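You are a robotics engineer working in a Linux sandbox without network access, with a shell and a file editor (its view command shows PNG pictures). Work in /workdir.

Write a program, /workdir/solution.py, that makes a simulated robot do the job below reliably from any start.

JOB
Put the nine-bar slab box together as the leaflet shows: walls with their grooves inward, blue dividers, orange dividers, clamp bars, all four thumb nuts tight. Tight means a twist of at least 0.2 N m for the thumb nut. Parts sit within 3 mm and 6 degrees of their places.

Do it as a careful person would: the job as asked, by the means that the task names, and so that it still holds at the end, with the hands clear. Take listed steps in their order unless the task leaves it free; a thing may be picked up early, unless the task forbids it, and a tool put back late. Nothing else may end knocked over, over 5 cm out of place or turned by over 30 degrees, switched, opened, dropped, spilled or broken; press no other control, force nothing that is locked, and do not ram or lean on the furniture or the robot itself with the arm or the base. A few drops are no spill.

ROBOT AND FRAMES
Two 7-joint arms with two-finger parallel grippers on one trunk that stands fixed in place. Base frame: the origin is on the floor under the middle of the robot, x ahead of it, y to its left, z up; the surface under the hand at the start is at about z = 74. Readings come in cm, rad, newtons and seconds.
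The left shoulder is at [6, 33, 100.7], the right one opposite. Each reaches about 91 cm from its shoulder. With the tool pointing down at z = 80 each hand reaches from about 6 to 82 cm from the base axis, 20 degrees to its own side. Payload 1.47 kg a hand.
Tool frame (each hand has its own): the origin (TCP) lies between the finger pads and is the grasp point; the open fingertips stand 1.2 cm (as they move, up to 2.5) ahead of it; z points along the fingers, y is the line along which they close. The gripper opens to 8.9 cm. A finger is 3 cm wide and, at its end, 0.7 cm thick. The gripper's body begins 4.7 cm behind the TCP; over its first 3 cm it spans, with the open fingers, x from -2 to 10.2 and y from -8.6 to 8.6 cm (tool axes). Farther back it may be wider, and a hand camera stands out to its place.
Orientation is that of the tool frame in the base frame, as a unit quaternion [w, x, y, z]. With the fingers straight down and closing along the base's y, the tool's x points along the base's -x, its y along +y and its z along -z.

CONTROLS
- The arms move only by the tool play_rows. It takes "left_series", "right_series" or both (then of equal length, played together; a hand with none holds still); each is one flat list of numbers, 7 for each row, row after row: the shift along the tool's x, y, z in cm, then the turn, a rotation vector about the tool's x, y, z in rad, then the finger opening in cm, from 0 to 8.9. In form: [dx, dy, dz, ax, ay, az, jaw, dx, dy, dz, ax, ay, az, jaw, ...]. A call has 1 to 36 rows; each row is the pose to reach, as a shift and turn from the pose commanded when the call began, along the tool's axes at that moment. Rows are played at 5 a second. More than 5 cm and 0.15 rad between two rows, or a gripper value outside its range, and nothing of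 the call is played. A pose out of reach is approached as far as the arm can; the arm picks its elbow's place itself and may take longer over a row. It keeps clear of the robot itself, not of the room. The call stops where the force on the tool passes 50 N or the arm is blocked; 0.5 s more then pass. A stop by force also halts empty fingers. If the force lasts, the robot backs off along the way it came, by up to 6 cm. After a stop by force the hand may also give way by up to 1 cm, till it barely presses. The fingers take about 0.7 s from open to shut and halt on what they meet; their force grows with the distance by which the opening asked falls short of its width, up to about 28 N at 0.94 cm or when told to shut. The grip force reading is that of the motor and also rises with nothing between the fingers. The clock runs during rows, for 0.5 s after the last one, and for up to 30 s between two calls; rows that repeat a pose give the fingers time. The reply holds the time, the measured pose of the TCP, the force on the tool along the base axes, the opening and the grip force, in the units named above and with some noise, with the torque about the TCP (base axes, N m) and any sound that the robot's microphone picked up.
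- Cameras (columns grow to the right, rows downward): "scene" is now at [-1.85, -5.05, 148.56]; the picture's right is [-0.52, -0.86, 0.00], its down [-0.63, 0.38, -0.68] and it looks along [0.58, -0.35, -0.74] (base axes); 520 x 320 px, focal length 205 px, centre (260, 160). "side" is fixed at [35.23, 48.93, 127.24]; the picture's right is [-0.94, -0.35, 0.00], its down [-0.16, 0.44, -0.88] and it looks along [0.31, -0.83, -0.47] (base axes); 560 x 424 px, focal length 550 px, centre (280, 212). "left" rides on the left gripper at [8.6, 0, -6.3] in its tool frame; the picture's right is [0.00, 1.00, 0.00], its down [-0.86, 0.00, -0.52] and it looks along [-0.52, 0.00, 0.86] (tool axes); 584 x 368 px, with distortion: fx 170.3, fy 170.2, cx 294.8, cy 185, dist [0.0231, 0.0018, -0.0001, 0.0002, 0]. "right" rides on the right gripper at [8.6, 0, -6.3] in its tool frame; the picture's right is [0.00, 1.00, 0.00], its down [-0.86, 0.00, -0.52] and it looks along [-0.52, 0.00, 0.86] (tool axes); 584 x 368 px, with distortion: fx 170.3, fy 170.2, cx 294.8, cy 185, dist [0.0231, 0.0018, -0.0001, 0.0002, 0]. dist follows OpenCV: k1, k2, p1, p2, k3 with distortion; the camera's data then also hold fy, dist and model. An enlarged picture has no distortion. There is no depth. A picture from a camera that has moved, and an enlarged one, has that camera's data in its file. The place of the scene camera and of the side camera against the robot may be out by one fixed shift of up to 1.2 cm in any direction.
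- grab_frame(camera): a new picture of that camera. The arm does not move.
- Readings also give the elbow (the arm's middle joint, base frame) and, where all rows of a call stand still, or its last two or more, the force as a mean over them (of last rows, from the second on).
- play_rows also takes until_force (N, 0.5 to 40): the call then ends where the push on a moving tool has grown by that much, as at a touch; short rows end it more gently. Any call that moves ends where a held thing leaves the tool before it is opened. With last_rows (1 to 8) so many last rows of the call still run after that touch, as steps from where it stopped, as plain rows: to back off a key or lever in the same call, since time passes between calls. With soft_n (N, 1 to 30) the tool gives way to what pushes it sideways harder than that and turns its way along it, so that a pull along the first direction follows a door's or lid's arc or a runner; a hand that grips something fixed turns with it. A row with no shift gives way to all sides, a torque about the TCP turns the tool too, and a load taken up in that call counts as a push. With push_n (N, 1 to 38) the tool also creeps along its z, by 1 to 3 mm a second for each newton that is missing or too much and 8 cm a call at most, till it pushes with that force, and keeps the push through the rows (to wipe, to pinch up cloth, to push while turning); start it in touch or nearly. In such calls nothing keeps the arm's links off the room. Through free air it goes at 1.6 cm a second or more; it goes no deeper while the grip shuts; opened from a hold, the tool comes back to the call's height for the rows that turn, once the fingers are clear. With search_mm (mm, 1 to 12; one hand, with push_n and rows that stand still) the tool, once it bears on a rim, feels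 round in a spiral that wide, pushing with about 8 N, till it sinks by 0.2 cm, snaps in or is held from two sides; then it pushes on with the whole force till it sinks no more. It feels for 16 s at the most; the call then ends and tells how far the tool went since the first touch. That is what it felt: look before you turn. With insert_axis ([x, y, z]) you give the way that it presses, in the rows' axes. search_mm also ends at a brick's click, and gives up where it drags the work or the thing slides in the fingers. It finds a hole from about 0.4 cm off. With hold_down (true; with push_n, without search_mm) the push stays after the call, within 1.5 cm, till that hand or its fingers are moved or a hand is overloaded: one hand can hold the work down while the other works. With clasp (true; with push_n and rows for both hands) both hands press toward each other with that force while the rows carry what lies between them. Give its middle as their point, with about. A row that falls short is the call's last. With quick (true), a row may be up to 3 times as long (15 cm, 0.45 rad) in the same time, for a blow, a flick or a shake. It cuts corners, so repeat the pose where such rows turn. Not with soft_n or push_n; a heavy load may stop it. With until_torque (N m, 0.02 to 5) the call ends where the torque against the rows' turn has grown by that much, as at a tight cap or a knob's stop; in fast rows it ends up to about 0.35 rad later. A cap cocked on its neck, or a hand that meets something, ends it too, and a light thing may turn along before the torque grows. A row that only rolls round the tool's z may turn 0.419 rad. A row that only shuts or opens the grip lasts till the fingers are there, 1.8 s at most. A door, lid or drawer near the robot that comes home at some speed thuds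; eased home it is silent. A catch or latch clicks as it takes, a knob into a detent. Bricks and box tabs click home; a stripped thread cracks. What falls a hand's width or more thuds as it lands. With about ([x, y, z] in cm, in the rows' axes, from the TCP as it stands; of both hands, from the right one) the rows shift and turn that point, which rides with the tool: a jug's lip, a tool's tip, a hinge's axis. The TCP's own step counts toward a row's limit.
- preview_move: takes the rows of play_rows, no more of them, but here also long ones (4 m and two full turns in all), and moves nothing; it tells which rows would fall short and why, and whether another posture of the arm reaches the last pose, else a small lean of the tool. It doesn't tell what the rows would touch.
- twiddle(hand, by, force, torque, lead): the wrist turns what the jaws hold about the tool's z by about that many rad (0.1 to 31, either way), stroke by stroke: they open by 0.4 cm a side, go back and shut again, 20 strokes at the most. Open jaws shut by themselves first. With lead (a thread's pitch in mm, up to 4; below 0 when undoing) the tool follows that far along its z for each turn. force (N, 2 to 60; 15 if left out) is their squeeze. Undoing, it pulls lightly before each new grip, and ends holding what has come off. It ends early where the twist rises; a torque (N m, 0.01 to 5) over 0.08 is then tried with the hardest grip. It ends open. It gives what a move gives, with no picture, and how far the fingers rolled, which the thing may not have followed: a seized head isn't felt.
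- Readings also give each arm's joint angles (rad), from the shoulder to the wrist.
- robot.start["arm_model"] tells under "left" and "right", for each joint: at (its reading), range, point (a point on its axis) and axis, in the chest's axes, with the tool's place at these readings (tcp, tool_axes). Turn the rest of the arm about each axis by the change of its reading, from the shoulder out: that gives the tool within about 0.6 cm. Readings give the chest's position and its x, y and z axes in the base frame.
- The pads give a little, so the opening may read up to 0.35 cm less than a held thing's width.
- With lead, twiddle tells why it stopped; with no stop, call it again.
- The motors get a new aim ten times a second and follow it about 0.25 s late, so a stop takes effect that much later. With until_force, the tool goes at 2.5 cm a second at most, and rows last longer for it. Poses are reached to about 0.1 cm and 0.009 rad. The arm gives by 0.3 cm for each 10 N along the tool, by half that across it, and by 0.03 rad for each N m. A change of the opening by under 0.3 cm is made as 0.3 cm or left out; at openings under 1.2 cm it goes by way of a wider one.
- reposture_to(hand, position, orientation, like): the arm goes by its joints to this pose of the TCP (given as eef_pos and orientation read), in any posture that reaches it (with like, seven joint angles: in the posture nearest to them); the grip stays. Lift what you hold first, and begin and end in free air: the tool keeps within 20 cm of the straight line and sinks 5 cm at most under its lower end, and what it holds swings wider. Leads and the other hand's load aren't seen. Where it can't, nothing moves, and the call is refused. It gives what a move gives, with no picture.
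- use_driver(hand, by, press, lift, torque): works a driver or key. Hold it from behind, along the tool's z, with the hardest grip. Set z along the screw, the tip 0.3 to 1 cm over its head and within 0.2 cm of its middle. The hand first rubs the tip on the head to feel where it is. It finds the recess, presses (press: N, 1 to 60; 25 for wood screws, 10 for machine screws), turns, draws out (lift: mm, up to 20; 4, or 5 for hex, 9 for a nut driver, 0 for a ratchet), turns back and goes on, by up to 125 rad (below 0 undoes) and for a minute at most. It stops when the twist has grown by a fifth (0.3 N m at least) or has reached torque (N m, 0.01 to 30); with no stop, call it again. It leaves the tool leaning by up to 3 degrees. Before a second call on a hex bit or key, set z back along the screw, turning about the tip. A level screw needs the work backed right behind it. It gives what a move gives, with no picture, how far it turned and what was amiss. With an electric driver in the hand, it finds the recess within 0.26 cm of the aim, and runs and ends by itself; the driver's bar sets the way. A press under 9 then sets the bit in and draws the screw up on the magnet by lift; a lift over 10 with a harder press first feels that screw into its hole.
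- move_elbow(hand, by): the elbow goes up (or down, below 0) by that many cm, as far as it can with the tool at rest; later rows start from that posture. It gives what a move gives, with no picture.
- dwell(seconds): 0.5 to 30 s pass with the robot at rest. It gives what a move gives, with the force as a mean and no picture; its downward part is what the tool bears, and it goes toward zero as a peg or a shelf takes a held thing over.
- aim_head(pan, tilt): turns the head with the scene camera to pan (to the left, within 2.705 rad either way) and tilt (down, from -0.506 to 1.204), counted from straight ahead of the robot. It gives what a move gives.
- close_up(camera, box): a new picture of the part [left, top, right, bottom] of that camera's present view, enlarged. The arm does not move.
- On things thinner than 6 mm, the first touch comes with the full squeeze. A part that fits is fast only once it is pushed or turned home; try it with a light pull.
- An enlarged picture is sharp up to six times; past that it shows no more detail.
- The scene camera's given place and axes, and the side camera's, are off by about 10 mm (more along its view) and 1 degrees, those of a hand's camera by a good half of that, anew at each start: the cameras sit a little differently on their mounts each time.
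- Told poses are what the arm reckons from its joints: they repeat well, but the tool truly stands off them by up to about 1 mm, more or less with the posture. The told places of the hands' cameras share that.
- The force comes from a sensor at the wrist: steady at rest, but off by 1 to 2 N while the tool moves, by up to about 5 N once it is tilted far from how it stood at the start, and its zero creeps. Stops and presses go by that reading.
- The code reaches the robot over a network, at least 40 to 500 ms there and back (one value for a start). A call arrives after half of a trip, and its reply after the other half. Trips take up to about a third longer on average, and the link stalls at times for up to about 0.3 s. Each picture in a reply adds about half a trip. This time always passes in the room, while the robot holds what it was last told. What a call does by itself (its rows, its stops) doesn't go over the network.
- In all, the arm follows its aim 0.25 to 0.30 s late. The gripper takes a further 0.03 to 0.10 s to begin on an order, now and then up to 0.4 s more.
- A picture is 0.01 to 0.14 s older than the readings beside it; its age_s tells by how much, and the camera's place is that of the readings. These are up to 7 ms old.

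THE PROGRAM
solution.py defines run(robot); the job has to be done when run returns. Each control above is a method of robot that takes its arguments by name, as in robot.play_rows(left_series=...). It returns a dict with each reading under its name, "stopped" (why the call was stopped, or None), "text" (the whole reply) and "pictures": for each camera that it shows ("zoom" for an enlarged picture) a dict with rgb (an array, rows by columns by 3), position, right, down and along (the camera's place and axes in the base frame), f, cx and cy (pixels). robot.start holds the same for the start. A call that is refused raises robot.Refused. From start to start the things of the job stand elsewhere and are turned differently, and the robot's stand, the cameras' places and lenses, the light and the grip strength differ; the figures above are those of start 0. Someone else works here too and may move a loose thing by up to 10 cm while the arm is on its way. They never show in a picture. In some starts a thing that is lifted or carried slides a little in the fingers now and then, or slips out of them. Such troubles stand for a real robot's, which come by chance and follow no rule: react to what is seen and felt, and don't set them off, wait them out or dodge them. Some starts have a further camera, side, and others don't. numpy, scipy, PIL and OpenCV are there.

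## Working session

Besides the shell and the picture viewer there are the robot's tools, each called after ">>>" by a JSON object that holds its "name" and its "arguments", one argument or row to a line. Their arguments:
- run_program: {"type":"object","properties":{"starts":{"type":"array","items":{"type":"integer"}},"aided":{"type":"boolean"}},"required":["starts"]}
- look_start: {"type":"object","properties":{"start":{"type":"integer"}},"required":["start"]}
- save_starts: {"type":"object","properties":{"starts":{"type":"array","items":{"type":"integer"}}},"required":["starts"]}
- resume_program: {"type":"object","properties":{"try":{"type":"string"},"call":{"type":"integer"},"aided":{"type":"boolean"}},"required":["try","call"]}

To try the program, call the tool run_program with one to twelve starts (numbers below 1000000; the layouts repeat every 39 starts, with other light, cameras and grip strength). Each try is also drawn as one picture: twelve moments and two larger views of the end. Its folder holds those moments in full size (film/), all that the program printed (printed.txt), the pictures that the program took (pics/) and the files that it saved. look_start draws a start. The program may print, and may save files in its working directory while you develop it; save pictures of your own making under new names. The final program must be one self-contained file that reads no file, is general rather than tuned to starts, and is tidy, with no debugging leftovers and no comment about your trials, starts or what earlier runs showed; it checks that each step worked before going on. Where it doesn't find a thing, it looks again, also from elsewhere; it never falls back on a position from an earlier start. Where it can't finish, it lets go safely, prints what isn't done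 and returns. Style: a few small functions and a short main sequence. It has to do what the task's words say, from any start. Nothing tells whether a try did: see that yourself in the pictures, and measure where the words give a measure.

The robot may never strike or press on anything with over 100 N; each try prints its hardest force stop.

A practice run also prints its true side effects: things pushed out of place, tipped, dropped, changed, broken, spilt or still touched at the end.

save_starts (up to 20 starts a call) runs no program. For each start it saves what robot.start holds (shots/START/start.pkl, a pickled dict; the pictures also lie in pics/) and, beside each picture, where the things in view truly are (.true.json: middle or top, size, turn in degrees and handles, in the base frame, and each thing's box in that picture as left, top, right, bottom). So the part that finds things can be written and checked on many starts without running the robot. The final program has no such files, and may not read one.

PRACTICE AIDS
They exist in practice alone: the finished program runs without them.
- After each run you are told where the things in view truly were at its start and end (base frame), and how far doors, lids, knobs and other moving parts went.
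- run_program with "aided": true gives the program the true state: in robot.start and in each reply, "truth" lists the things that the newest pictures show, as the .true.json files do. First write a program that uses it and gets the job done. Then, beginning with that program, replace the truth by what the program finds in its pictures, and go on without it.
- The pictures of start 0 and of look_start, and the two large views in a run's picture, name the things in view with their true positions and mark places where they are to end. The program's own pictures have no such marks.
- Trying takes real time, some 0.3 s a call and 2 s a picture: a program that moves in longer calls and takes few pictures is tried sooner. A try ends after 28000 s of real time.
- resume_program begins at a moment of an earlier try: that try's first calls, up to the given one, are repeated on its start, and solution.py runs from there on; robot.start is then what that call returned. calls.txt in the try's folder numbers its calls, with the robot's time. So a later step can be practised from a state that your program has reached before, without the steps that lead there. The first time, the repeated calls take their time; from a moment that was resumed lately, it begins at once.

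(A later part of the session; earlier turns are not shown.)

View /tmp/m.png

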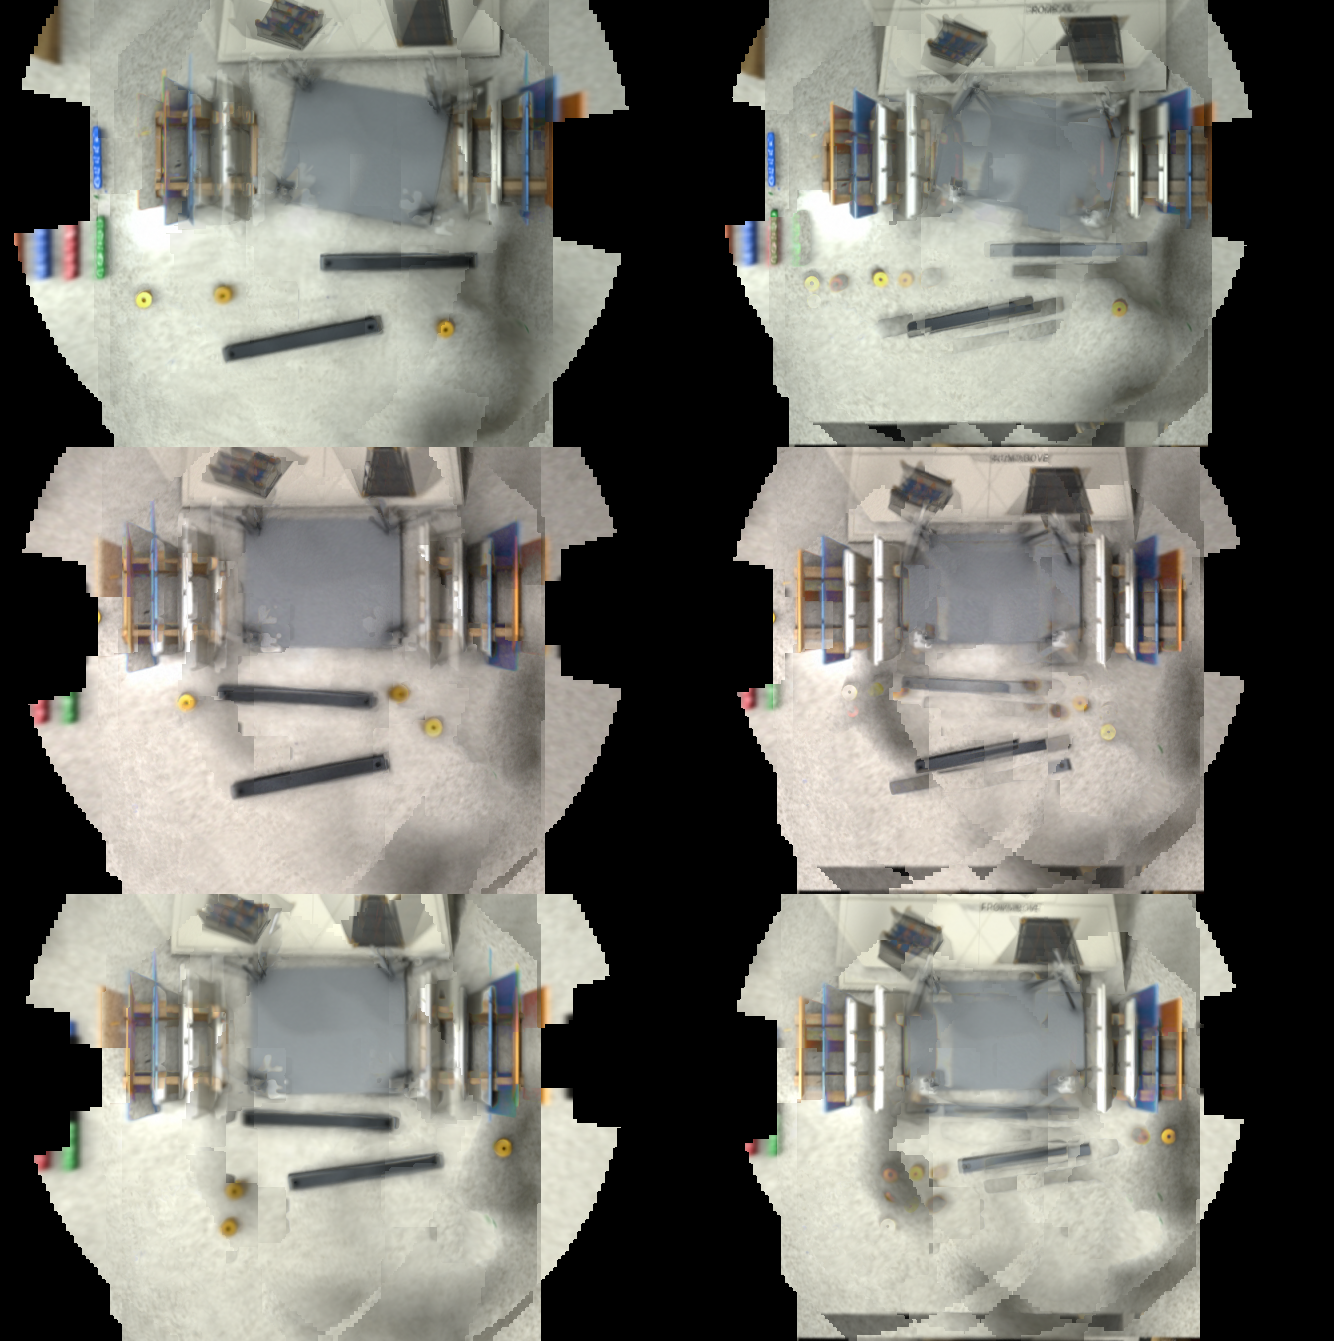

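```bash
cd /workdir/dev; cat > sol.py <<'EOF'
"""Puts the nine-bar slab box together. Lengths are in cm; poses are 4 x 4 matrices in the base frame."""
from itertools import combinations, product

import cv2
import numpy as np
from numpy.linalg import inv, norm
from scipy.ndimage import center_of_mass
from scipy.optimize import least_squares
from scipy.spatial.transform import Rotation

TABLE = 74.0
CRUISE = TABLE + 15.5
QUARTER = np.pi / 2
CORNERS = [(1, -1), (1, 1), (-1, -1), (-1, 1)]


class Stuck(Exception):
    """A step could not be done."""


class Dropped(Exception):
    """The fingers no longer hold their part."""


# ---------------------------------------------------------------- geometry

def frame(x=0, y=0, z=0, yaw=0, pitch=0, roll=0):
    pose = np.eye(4)
    pose[:3, :3] = Rotation.from_euler("ZYX", [yaw, pitch, roll]).as_matrix()
    pose[:3, 3] = x, y, z
    return pose


def from_axes(axes, origin):
    return np.vstack([np.transpose([*axes, origin]), [0, 0, 0, 1]])


def coords(pose):
    return np.r_[pose[:3, 3], Rotation.from_matrix(pose[:3, :3]).as_euler("ZYX")]


def downward(x=0, y=0, z=0, yaw=0, lean=0):
    """A tool pose with the fingers down, the camera on the side `yaw`, leaning out toward that side."""
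    return frame(x, y, z, yaw, -lean, np.pi)


def at_height(pose, z):
    return frame(z=z - pose[2, 3]) @ pose


def apply(pose, points):
    return np.asarray(points) @ pose[:3, :3].T + pose[:3, 3]


def wrap(angle):
    return (angle + np.pi) % (2 * np.pi) - np.pi


def level_grid(x0, x1, y0, y1, z, step):
    return np.stack(np.broadcast_arrays(np.arange(x0, x1, step)[:, None], np.arange(y0, y1, step), z), -1)


def as_blocks(rows):
    """Rows (x0, x1, y0, y1, z0, z1) as an array of lower and upper bounds."""
    return np.sort(np.reshape([row[:6] for row in rows], (-1, 3, 2)))


def hidden(eye, points, pose, blocks):
    """Which points the blocks at that pose hide from the eye."""
    eye, points = apply(inv(pose), eye), apply(inv(pose), points)
    reach = (blocks - eye[:, None]) / (points - eye + 1e-9)[:, None, :, None]
    enter, leave = reach.min(3).max(2), reach.max(3).min(2)
    return ((enter < leave) & (enter < 0.985) & (leave > 0)).any(1)


def clearance(points, pose, blocks):
    """The least distance from the points to the blocks at that pose."""
    points = apply(inv(pose), points)[:, None]
    return norm(points - points.clip(blocks[..., 0], blocks[..., 1]), axis=2).min(initial=99)


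def gripper_blocks(gap):
    half = gap / 2 + 0.03
    return as_blocks([(x0, x1, side * y0, side * y1, z0, z1) for side in (1, -1) for x0, x1, y0, y1, z0, z1 in (
        (-1.1, 1.1, half, half + 0.8, -2, 2.6), (-1.6, 1.6, half, half + 1.7, -2.2, 0.5),
        (-1.6, 1.9, half / 2 + 0.3, half + 2.8, -4.7, -2.2), (-4, 3.9, 0, 6.5, -12, -4.7))])


# ---------------------------------------------------------------- seeing

class View:
    """A hand camera's picture with the tool pose it was taken from."""

    def __init__(self, picture, tool, gap, mount):
        self.image = np.float32(picture["rgb"])
        self.focal = picture["f"], picture.get("fy", picture["f"])
        self.centre = picture["cx"] - 0.5, picture["cy"] - 0.5
        self.dist = picture.get("dist", [0] * 4)[:4]
        self.tool, self.mount, self.gripper = tool, mount, gripper_blocks(gap)

    @property
    def pose(self):
        return self.tool @ self.mount

    def project(self, points):
        local = apply(inv(self.pose), points)
        flat = local[..., :2] / np.maximum(local[..., 2:], 0.1)
        k1, k2, p1, p2 = self.dist
        r2 = (flat ** 2).sum(-1, keepdims=True)
        return (flat * (1 + r2 * (k1 + r2 * k2) + 2 * flat @ [[p2], [p1]]) + r2 * [p2, p1]) * self.focal + self.centre

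    def sees(self, points, things=()):
        pixels = self.project(points)
        seen = np.all((pixels > 3) & (pixels < np.array(self.image.shape[1::-1]) - 4), -1)
        for pose, blocks in [(self.tool, self.gripper)] + [(thing.pose, thing.kind.blocks) for thing in things]:
            seen[seen] = ~hidden(self.pose[:3, 3], points[seen], pose, blocks)
        return seen

    def sample(self, pixels):
        return cv2.remap(self.image, np.float32(pixels), None, cv2.INTER_CUBIC, borderMode=cv2.BORDER_REPLICATE)

    def plan(self, grid):
        """The picture laid flat on a level grid of points, and where that is valid."""
        coarse = grid[::4, ::4]
        rays = coarse - self.pose[:3, 3]
        valid = self.sees(coarse) & (norm(rays[..., :2], axis=2) < -1.5 * rays[..., 2])
        return self.sample(self.project(grid)).clip(0), cv2.resize(np.float32(valid), grid.shape[1::-1]) > 0.99


def grain_matches(views, search):
    """Pairs of (tool pose, camera ray) that show the same patch of the table's grain."""
    step, half = 0.15, 16
    grid, edge = level_grid(22, 86, -80, 20, TABLE, step), half + search
    plans = []
    for view in views:
        image, valid = view.plan(grid)
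        grey = np.log(image.mean(2) + 20)
        grain = np.tanh(8 * (cv2.GaussianBlur(grey, None, 1) - cv2.GaussianBlur(grey, None, 4)))
        plans.append((view, grain * valid, cv2.erode(np.uint8(valid), np.ones((2 * half, 2 * half)))))
    for (one, grain1, valid1), (two, grain2, valid2) in combinations(plans, 2):
        for i, j in 24 * np.argwhere((valid1 & valid2)[edge:-edge:24, edge:-edge:24]) + edge:
            score = cv2.matchTemplate(grain2[i - edge:i + edge, j - edge:j + edge],
                                      grain1[i - half:i + half, j - half:j + half], cv2.TM_CCOEFF_NORMED)
            if score.max() > 0.6:
                shift = step * (np.array(center_of_mass((score / score.max() - 0.75).clip(0))) - search)
                yield ((one.tool, two.tool),
                       (apply(inv(one.pose), grid[i, j]), apply(inv(two.pose), grid[i, j] + [*shift, 0])))


def calibrate(views):
    """Finds how the camera really sits on the hand, by making the table's grain agree between the views."""
    def misfit(error):
        poses = tools @ mount @ frame(*error)
        ways = np.einsum("...ij,...j", poses[..., :3, :3], rays)
        spots = poses[..., :2, 3] + ways[..., :2] * ((TABLE - poses[..., 2, 3]) / ways[..., 2])[..., None]
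        return (spots[:, 0] - spots[:, 1]).ravel()

    mount = views[0].mount
    for search in (30, 8, 3):
        matches = list(grain_matches(views, search))
        if len(matches) < 50:
            raise Stuck("the table's grain can't be made out")
        tools, rays = map(np.array, zip(*matches))
        mount[:] = mount @ frame(*least_squares(misfit, np.zeros(6), loss="cauchy", f_scale=0.02 * search, x_scale="jac").x)


# ---------------------------------------------------------------- moving

class Arm:
    """One arm; `aim` is its commanded tool pose."""

    def __init__(self, robot, hand, swivel):
        start = robot.start
        self.robot, self.hand, self.swivel, self.reply = robot, hand, swivel, start
        self.model = start["arm_model"][hand]
        self.chest = from_axes(start["chest axes"], start["chest position"])
        self.shoulder = apply(self.chest, self.model["point"][1])
        self.aim, self.jaw, self.holding = self.pose, 8.9, False
        camera = start["pictures"][hand]
        self.mount = inv(self.pose) @ from_axes([camera[key] for key in ("right", "down", "along")], camera["position"])

    def reading(self, name):
        return np.array(self.reply[f"{self.hand}_{name}"])

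    @property
    def pose(self):
        turn = Rotation.from_quat(np.roll(self.reading("orientation"), -1))
        return from_axes(turn.as_matrix().T, self.reading("eef_pos"))

    @property
    def gap(self):
        return float(self.reading("finger_gap"))

    def call(self, control, **arguments):
        self.reply = getattr(self.robot, control)(**arguments)
        stopped = self.reply["stopped"]
        if stopped and "measured" in stopped or "out of reach" in self.reply["text"]:
            self.aim = self.pose
        if self.holding and self.gap < 0.12:
            self.holding = False
            raise Dropped
        return stopped

    def forward(self, angles):
        """The tool pose and the joints' places at these joint angles."""
        pose, places = self.chest, []
        for point, axis, turn in zip(self.model["point"], self.model["axis"], angles - self.model["at"]):
            places.append(apply(pose, point))
            spin = cv2.Rodrigues(np.multiply(axis, turn / norm(axis)))[0]
            pose = pose @ from_axes(spin.T, point - spin @ point)
        return pose @ from_axes(self.model["tool_axes"], self.model["tcp"]), np.array(places)

    def posture(self, pose):
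        """Joint angles for a tool pose, with the elbow up and swung toward the trunk, away from the furniture."""
        def misfit(angles):
            tool, places = self.forward(angles)
            elbow, wrist = places[[3, 5]] - self.shoulder
            left = np.cross([0, 0, 1], wrist)
            swivel = np.arctan2(elbow @ left, elbow @ np.cross(wrist, left) / norm(wrist))
            return np.r_[((tool - pose)[:3] * [20, 20, 20, 1]).ravel(), 5 * (swivel - self.swivel)]

        x, y = pose[:2, 3] - self.shoulder[:2]
        bearing, swing = np.arctan2(y, x), self.swivel * np.interp(np.hypot(x, y), [30, 65], [4.5, 1.5])
        sense = np.sign(self.model["axis"][0][2]) ** np.arange(1, 8)
        guess = sense * [bearing + swing, 0.6, -swing, 1.8, self.swivel, 1, bearing - coords(pose)[3]]
        return wrap(least_squares(misfit, guess, max_nfev=30).x)

    def reaches(self, pose):
        axis = pose[:3, 2]
        wrist = pose[:3, 3] - 24.7 * axis - self.shoulder
        return np.hypot(norm(np.cross(wrist, axis)) - 7.6, wrist @ axis) < 63.6

    def travel(self, goal):
        """Goes through free air by the joints, in stages short enough that a load neither dips nor swings wide."""
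        start = self.reading("joint angles")
        angles = self.posture(goal)
        halfway, middle = self.forward((start + angles) / 2)[0], (coords(self.aim) + coords(goal)) / 2
        straight = downward(*middle[:3], coords(halfway)[3], -middle[4])
        stray = apply(halfway, [(10, 0, 4), (-10, 0, 4)]) - apply(straight, [(10, 0, 4), (-10, 0, 4)])
        low = middle[2] + stray[:, 2].min() < min(middle[2], CRUISE) - 0.8
        if (low or norm(stray[:, :2], axis=1).max() > 5) and norm((goal - self.aim)[:3] * [10, 10, 10, 1]) > 8:
            self.travel(straight)
            return self.travel(goal)
        self.aim = goal
        if self.call("reposture_to", hand=self.hand, position=goal[:3, 3].tolist(), like=angles.tolist(),
                     orientation=np.roll(Rotation.from_matrix(goal[:3, :3]).as_quat(), 1).tolist()):
            raise Stuck("the arm met something on its way")

    def move(self, goal, step=4.0, **limits):
        """Goes straight to a nearby pose; tells why it was stopped, if it was."""
        start, change = self.aim, inv(self.aim) @ goal
        row = np.r_[change[:3, 3], Rotation.from_matrix(change[:3, :3]).as_rotvec()]
        count = min(int(max(norm(row[:3]) / step, norm(row[3:]) / 0.14)) + 1, 36)
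        self.aim = goal
        stopped = self.play(np.linspace(0, row, count + 1)[1:], **limits)
        if stopped and "line" in stopped:
            way = (goal - start)[:3, 3]
            self.aim = frame(*way * ((self.pose - goal)[:3, 3] @ way) / (way @ way + 1e-9)) @ goal
        return stopped

    def play(self, rows, **limits):
        series = [float(value) for row in rows for value in (*row, self.jaw)]
        return self.call("play_rows", **{f"{self.hand}_series": series}, **limits)

    def grip(self, jaw):
        self.jaw, self.holding = jaw, False
        self.play([np.zeros(6)])

    def look(self, box=None):
        self.call("dwell", seconds=0.5)
        if box is None:
            picture = self.robot.grab_frame(camera=self.hand)["pictures"][self.hand]
        else:
            picture = self.robot.close_up(camera=self.hand, box=box)["pictures"]["zoom"]
        return View(picture, self.pose, self.gap, self.mount)
EOF
cat > spy.py <<'EOF'
"""dev only: wraps the robot, logs every call and keeps the replies for replay"""
import numpy as np, pickle, time, sys, traceback
from scipy.spatial.transform import Rotation
np.set_printoptions(precision=2,suppress=True,linewidth=220)
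class Spy:
    def __init__(s,robot):
        s.robot=robot; s.start=robot.start; s.Refused=robot.Refused; s.f=open('log.txt','w'); s.rec=open('replies.pkl','wb'); s.n=0; s.t0=time.time(); s.truth=robot.start.get('truth',[]); s.keep('start',{},robot.start)
    def keep(s,name,kw,r):
        r=dict(r); r['pictures']={k:{a:b for a,b in p.items() if a!='rgb'} for k,p in r.get('pictures',{}).items()}
        pickle.dump((name,kw,r),s.rec); s.rec.flush()
    def say(s,*a): print(*a,file=s.f,flush=True)
    def __getattr__(s,name):
        def call(**kw):
            try: r=getattr(s.robot,name)(**kw)
            except s.Refused as e: s.say('REFUSED',name,e,{k:v for k,v in kw.items() if 'series' not in k}); s.keep(name,kw,{'refused':str(e)}); raise
            s.n+=1; s.keep(name,kw,r); s.truth=r.get('truth',s.truth); s.say(line(s.n,name,kw,r),'rt=%d'%(time.time()-s.t0)); return r
        return call
def line(n,name,kw,r):
    h='left' if 'left_series' in kw or kw.get('hand')=='left' else 'right'
    if h+'_eef_pos' not in r: return f'{n} {name}'
    a=Rotation.from_quat(r[h+'_orientation'],scalar_first=True).as_euler('ZYX',degrees=True)
    extra=[x[:110] for x in r['text'].split('\n') if not x.startswith(('left_','right_','chest','head','clock','right joints','left joints','stops so','hardest','truth'))]
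    return f"{n} {name[:5]} t={r['clock']} p={r[h+'_eef_pos']} a={a[0]:.1f},{-a[1]:.1f},{a[2]%360-180:.1f} F={r[h+'_ft_force']} T={r[h+'_ft_torque']} g={r[h+'_finger_gap']} ".replace(', ',',')+' | '.join(extra)
def load(d):
    import glob,cv2
    out=[]
    with open(f'/workdir/runs/{d}/replies.pkl','rb') as f:
        while True:
            try: out.append(pickle.load(f))
            except (EOFError,pickle.UnpicklingError): break
    fs=iter(sorted([f for f in glob.glob(f'/workdir/runs/{d}/pics/*.png') if '/000_' not in f],key=lambda f:int(f.split('/')[-1].split('_')[0])))
    for name,kw,r in out[1:]:
        for p in r.get('pictures',{}).values(): p['file']=next(fs)
    return out
EOF
cat > ../solution.py <<'EOF'
import sys; sys.path.insert(0,'/workdir/dev')
from sol import *
from spy import Spy
def run(robot):
    robot=Spy(robot); R=Arm(robot,'right',0.42); L=Arm(robot,'left',0)
    L.travel(downward(42,40,108,2.2 if L.reading('joint angles')[6]>0 else -2.2)); R.grip(0)
    R.move(downward(44,-24,104,-2.6))
    seen=[]
    for x,y,yaw in ((46,-14,-1),(61,-10,-1),(64,-50,-1),(48,-48,-1),(48,-48,1),(64,-50,1),(61,-10,1),(46,-14,1)):
        R.travel(downward(x,y,104,yaw*QUARTER)); R.look(); seen+=robot.truth
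    b=[t for t in seen if t['name']=='slab box base'][0]['centre']
    R.travel(downward(b[0]-6,b[1]+3,93,QUARTER)); R.look()
    R.travel(downward(b[0]-1,b[1],93,0,0.2)); R.look()
    for name,f in (('long wall',max),('orange divider',max),('blue divider',min),('short wall',min)):
        c=f([t['centre'] for t in seen if t['name']==name],key=lambda c:c[1])
        for dy in (-4,4): R.travel(downward(c[0]-1,c[1]+dy,CRUISE,0,0.2)); R.look()
    R.travel(downward(40,-20,110,0)); robot.aim_head(pan=2,tilt=0)
EOF
```

```text
(no output)
```

>>> {"name": "run_program", "arguments": {
  "starts": [0,1,27,25],
  "aided": true
}}

```text
start 0: the program ran to its end; ended at 90 s after 61 calls; force stops 0; side effects: none; picture: runs/012_start0/film.png
truly, at the start (base frame, cm): slab box base middle [71.4, -28.4, 78.1], turned -90.0 degrees; long wall middle [68.9, -11.7, 77.1], turned 0.0 degrees; long wall middle [68.9, -45.1, 77.1], turned -180.0 degrees; short wall middle [68.9, -7.4, 77.1], turned 0.0 degrees; short wall middle [68.9, -49.4, 77.1], turned -180.0 degrees; blue divider middle [68.9, -3.4, 77.1], turned 0.0 degrees; blue divider middle [68.9, -53.4, 77.1], turned -180.0 degrees; orange divider middle [68.9, 0.1, 77.1], turned 0.0 degrees; orange divider middle [68.9, -56.9, 77.1], turned -180.0 degrees; clamp bar middle [55.3, -26.1, 74.5], turned 71.0 degrees; clamp bar middle [39.1, -16.6, 74.5], turned 91.0 degrees; thumb nut middle [46.1, -37.8, 74.6], turned 155.0 degrees; thumb nut middle [86.6, 3.0, 74.6], turned -80.0 degrees; thumb nut middle [54.2, -61.1, 74.6], turned 164.0 degrees; thumb nut middle [54.6, -55.1, 74.6], turned -68.0 degrees; green soap strip middle [54.9, 9.8, 74.7], turned 0.0 degrees
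truly, at the end (base frame, cm): slab box base middle [71.4, -28.4, 78.1], turned -90.0 degrees; long wall middle [68.9, -11.7, 77.1], turned 0.0 degrees; long wall middle [68.9, -45.1, 77.1], turned -180.0 degrees; short wall middle [68.9, -7.4, 77.1], turned 0.0 degrees; short wall middle [68.9, -49.4, 77.1], turned -180.0 degrees; blue divider middle [68.9, -3.4, 77.1], turned 0.0 degrees; blue divider middle [68.9, -53.4, 77.1], turned -180.0 degrees; orange divider middle [68.9, 0.1, 77.1], turned 0.0 degrees; orange divider middle [68.9, -56.9, 77.1], turned -180.0 degrees; clamp bar middle [55.3, -26.1, 74.5], turned 71.0 degrees; clamp bar middle [39.1, -16.6, 74.5], turned 91.0 degrees; thumb nut middle [46.1, -37.8, 74.6], turned 155.0 degrees; thumb nut middle [86.6, 3.0, 74.6], turned -80.0 degrees; thumb nut middle [54.2, -61.1, 74.6], turned 164.0 degrees; thumb nut middle [54.6, -55.1, 74.6], turned -68.0 degrees; green soap strip middle [54.9, 40.3, 74.7], turned -1.0 degrees

start 1: the program ran to its end; ended at 75 s after 61 calls; force stops 0; side effects: none; picture: runs/012_start1/film.png
truly, at the start (base frame, cm): slab box base middle [71.1, -29.8, 78.1], turned -95.0 degrees; long wall middle [68.9, -11.7, 77.1], turned 0.0 degrees; long wall middle [68.9, -45.1, 77.1], turned -180.0 degrees; short wall middle [68.9, -7.4, 77.1], turned 0.0 degrees; short wall middle [68.9, -49.4, 77.1], turned -180.0 degrees; blue divider middle [68.9, -3.4, 77.1], turned 0.0 degrees; blue divider middle [68.9, -53.4, 77.1], turned -180.0 degrees; orange divider middle [68.9, 0.1, 77.1], turned 0.0 degrees; orange divider middle [68.9, -56.9, 77.1], turned -180.0 degrees; clamp bar middle [52.0, -12.2, 74.5], turned -113.0 degrees; clamp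 bar middle [48.6, -42.7, 74.5], turned -51.0 degrees; thumb nut middle [80.4, 3.2, 74.6], turned -48.0 degrees; thumb nut middle [49.0, 3.7, 74.6], turned 157.0 degrees; thumb nut middle [56.2, -63.5, 74.6], turned 54.0 degrees; thumb nut middle [72.0, -64.1, 74.6], turned -178.0 degrees; green soap strip middle [54.9, 40.3, 74.7], turned -1.0 degrees
truly, at the end (base frame, cm): slab box base middle [71.1, -29.8, 78.1], turned -95.0 degrees; long wall middle [68.9, -11.7, 77.1], turned 0.0 degrees; long wall middle [68.9, -45.1, 77.1], turned -180.0 degrees; short wall middle [68.9, -7.4, 77.1], turned 0.0 degrees; short wall middle [68.9, -49.4, 77.1], turned -180.0 degrees; blue divider middle [68.9, -3.4, 77.1], turned 0.0 degrees; blue divider middle [68.9, -53.4, 77.1], turned -180.0 degrees; orange divider middle [68.9, 0.1, 77.1], turned 0.0 degrees; orange divider middle [68.9, -56.9, 77.1], turned -180.0 degrees; clamp bar middle [52.0, -12.2, 74.5], turned -113.0 degrees; clamp bar middle [48.6, -42.7, 74.5], turned -51.0 degrees; thumb nut middle [80.4, 3.2, 74.6], turned -48.0 degrees; thumb nut middle [49.0, 3.7, 74.6], turned 157.0 degrees; thumb nut middle [56.2, -63.5, 74.6], turned 54.0 degrees; green soap strip middle [54.9, 40.3, 74.7], turned -1.0 degrees; yellow soap strip middle [54.9, 35.9, 74.7], turned 0.0 degrees

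start 27: the program ran to its end; ended at 83 s after 61 calls; force stops 0; side effects: none; picture: runs/012_start27/film.png
truly, at the start (base frame, cm): slab box base middle [71.2, -26.7, 78.1], turned -89.0 degrees; long wall middle [68.9, -11.7, 77.1], turned 0.0 degrees; long wall middle [68.9, -45.1, 77.1], turned -180.0 degrees; short wall middle [68.9, -7.4, 77.1], turned 0.0 degrees; short wall middle [68.9, -49.4, 77.1], turned -180.0 degrees; blue divider middle [68.9, -3.4, 77.1], turned 0.0 degrees; blue divider middle [68.9, -53.4, 77.1], turned -180.0 degrees; orange divider middle [68.9, 0.1, 77.1], turned 0.0 degrees; orange divider middle [68.9, -56.9, 77.1], turned -180.0 degrees; clamp bar middle [55.1, -36.6, 74.5], turned -94.0 degrees; clamp bar middle [46.8, -36.1, 74.5], turned 89.0 degrees; thumb nut middle [43.6, -7.8, 74.6], turned 28.0 degrees; thumb nut middle [48.5, -1.6, 74.6], turned -40.0 degrees; thumb nut middle [54.2, -53.1, 74.6], turned 75.0 degrees; thumb nut middle [63.2, -66.9, 74.6], turned -172.0 degrees; green soap strip middle [54.9, 9.8, 74.7], turned 0.0 degrees
truly, at the end (base frame, cm): slab box base middle [71.2, -26.7, 78.1], turned -89.0 degrees; long wall middle [68.9, -11.7, 77.1], turned 0.0 degrees; long wall middle [68.9, -45.1, 77.1], turned -180.0 degrees; short wall middle [68.9, -7.4, 77.1], turned 0.0 degrees; short wall middle [68.9, -49.4, 77.1], turned -180.0 degrees; blue divider middle [68.9, -3.4, 77.1], turned 0.0 degrees; blue divider middle [68.9, -53.4, 77.1], turned -180.0 degrees; orange divider middle [68.9, 0.1, 77.1], turned 0.0 degrees; orange divider middle [68.9, -56.9, 77.1], turned -180.0 degrees; clamp bar middle [55.1, -36.6, 74.5], turned -94.0 degrees; clamp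 bar middle [46.8, -36.1, 74.5], turned 89.0 degrees; thumb nut middle [43.6, -7.8, 74.6], turned 28.0 degrees; thumb nut middle [48.5, -1.6, 74.6], turned -40.0 degrees; thumb nut middle [54.2, -53.1, 74.6], turned 75.0 degrees; thumb nut middle [63.2, -66.9, 74.6], turned -172.0 degrees; green soap strip middle [54.9, 40.3, 74.7], turned -1.0 degrees

start 25: the program ran to its end; ended at 91 s after 62 calls; force stops 0; side effects: none; picture: runs/012_start25/film.png
truly, at the start (base frame, cm): slab box base middle [76.0, -34.9, 78.1], turned -94.0 degrees; long wall middle [73.9, -16.7, 77.1], turned 0.0 degrees; long wall middle [73.9, -50.1, 77.1], turned -180.0 degrees; short wall middle [73.9, -12.4, 77.1], turned 0.0 degrees; short wall middle [73.9, -54.4, 77.1], turned -180.0 degrees; blue divider middle [73.9, -8.4, 77.1], turned 0.0 degrees; blue divider middle [73.9, -58.4, 77.1], turned -180.0 degrees; orange divider middle [73.9, -4.9, 77.1], turned 0.0 degrees; orange divider middle [73.9, -61.9, 77.1], turned -180.0 degrees; clamp bar middle [61.8, -36.2, 74.5], turned -86.0 degrees; clamp bar middle [56.7, -38.2, 74.5], turned -93.0 degrees; thumb nut middle [59.0, -12.3, 74.6], turned -64.0 degrees; thumb nut middle [50.6, -11.4, 74.6], turned 87.0 degrees; thumb nut middle [47.6, -28.0, 74.6], turned 126.0 degrees; thumb nut middle [51.9, -39.2, 74.6], turned 92.0 degrees; green soap strip middle [59.9, 4.8, 74.7], turned 0.0 degrees
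truly, at the end (base frame, cm): slab box base middle [76.0, -34.9, 78.1], turned -94.0 degrees; long wall middle [73.9, -16.7, 77.1], turned 0.0 degrees; long wall middle [73.9, -50.1, 77.1], turned -180.0 degrees; short wall middle [73.9, -12.4, 77.1], turned 0.0 degrees; short wall middle [73.9, -54.4, 77.1], turned -180.0 degrees; blue divider middle [73.9, -8.4, 77.1], turned 0.0 degrees; blue divider middle [73.9, -58.4, 77.1], turned -180.0 degrees; orange divider middle [73.9, -4.9, 77.1], turned 0.0 degrees; orange divider middle [73.9, -61.9, 77.1], turned -180.0 degrees; clamp bar middle [61.8, -36.2, 74.5], turned -86.0 degrees; clamp bar middle [56.7, -38.2, 74.5], turned -93.0 degrees; thumb nut middle [59.0, -12.3, 74.6], turned -64.0 degrees; thumb nut middle [50.6, -11.4, 74.6], turned 87.0 degrees; thumb nut middle [47.6, -28.0, 74.6], turned 126.0 degrees; thumb nut middle [51.9, -39.2, 74.6], turned 92.0 degrees; green soap strip middle [59.9, 35.3, 74.7], turned -1.0 degrees
```

```bash
cd /workdir; grep -v "grab\|dwell" runs/012_start1/log.txt | sed -e 's/F=.*g=/g=/' | cut -c1-150; tail -qn1 runs/012_*/log.txt | cut -c1-200; grep -h "leant\|REFUSED\|reach" runs/012_*/log.txt
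```

```text
1 repos t=1.7 p=[41.96,40.01,108.01] a=126.1,-0.0,0.0 g=8.88  rt=1
2 play_ t=3.2 p=[45.98,-47.1,107.89] a=180.0,-0.1,-0.2 g=0.0  rt=2
3 play_ t=5.0 p=[43.94,-23.98,103.99] a=-149.1,0.2,0.4 g=0.0  rt=3
4 repos t=9.4 p=[46.01,-14.02,104.01] a=-90.2,0.2,0.0 g=0.0  rt=7
7 repos t=12.9 p=[61.02,-10.04,103.96] a=-90.0,0.2,-0.1 g=0.0  rt=10
10 repos t=15.9 p=[64.02,-50.06,104.01] a=-90.0,-0.0,-0.2 g=0.0  rt=13
13 repos t=19.4 p=[47.97,-47.94,103.95] a=-89.8,0.1,0.1 g=0.0  rt=15
16 repos t=24.9 p=[48.03,-48.02,104.0] a=89.8,-0.2,-0.0 g=0.0  rt=20
19 repos t=28.4 p=[64.01,-50.01,104.01] a=89.9,-0.2,-0.0 g=0.0  rt=23
22 repos t=31.4 p=[61.02,-9.98,104.01] a=90.0,-0.1,-0.1 g=0.0  rt=25
25 repos t=34.9 p=[46.0,-13.99,103.93] a=90.0,-0.1,-0.1 g=0.0  rt=28
28 repos t=38.6 p=[65.13,-26.82,93.04] a=90.2,0.1,0.1 g=0.0  rt=31
31 repos t=42.3 p=[70.11,-29.81,93.0] a=0.0,11.5,-0.2 g=0.0  rt=34
34 repos t=44.9 p=[67.87,-15.62,89.49] a=0.1,11.5,-0.0 g=0.0  rt=36
37 repos t=47.1 p=[67.91,-7.61,89.47] a=0.1,11.4,-0.0 g=0.0  rt=38
40 repos t=49.3 p=[67.89,-3.93,89.53] a=0.0,11.4,0.0 g=0.0  rt=41
43 repos t=51.7 p=[67.89,4.05,89.5] a=0.0,11.4,0.0 g=0.0  rt=43
46 repos t=55.3 p=[67.9,-26.55,89.51] a=0.7,11.6,0.0 g=0.0  rt=46
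47 repos t=56.9 p=[67.88,-57.36,89.54] a=0.1,11.4,0.1 g=0.0  rt=47
50 repos t=60.0 p=[67.88,-49.46,89.44] a=0.1,11.4,-0.0 g=0.0  rt=50
53 repos t=63.0 p=[67.96,-53.27,89.49] a=0.1,11.4,-0.0 g=0.0  rt=52
56 repos t=66.1 p=[67.87,-45.48,89.53] a=0.1,11.4,-0.0 g=0.0  rt=55
59 repos t=69.6 p=[53.93,-32.74,99.76] a=2.9,5.6,-0.0 g=0.0  rt=59
60 repos t=72.3 p=[39.98,-20.0,109.98] a=-0.0,0.2,0.1 g=0.0  rt=61
61 aim_h t=74.9 p=[39.99,-20.0,109.97] a=-0.0,0.2,0.1 g=0.0  rt=63
61 aim_h t=89.8 p=[40.03,-20.04,109.98] a=-0.2,0.2,0.1 F=[0.2,-0.2,0.1] T=[0.03,0.02,0.01] g=0.0  rt=72
61 aim_h t=74.9 p=[39.99,-20.0,109.97] a=-0.0,0.2,0.1 F=[0.2,0.0,0.1] T=[0.0,0.02,0.0] g=0.0  rt=63
62 aim_h t=90.6 p=[40.02,-20.0,110.03] a=0.2,-0.0,-0.3 F=[-0.1,0.3,-0.1] T=[-0.03,0.0,-0.01] g=0.0  rt=74
61 aim_h t=82.6 p=[40.04,-20.0,109.98] a=-0.1,-0.1,-0.1 F=[0.1,0.2,-0.1] T=[-0.03,0.02,0.01] g=0.0  rt=68
```

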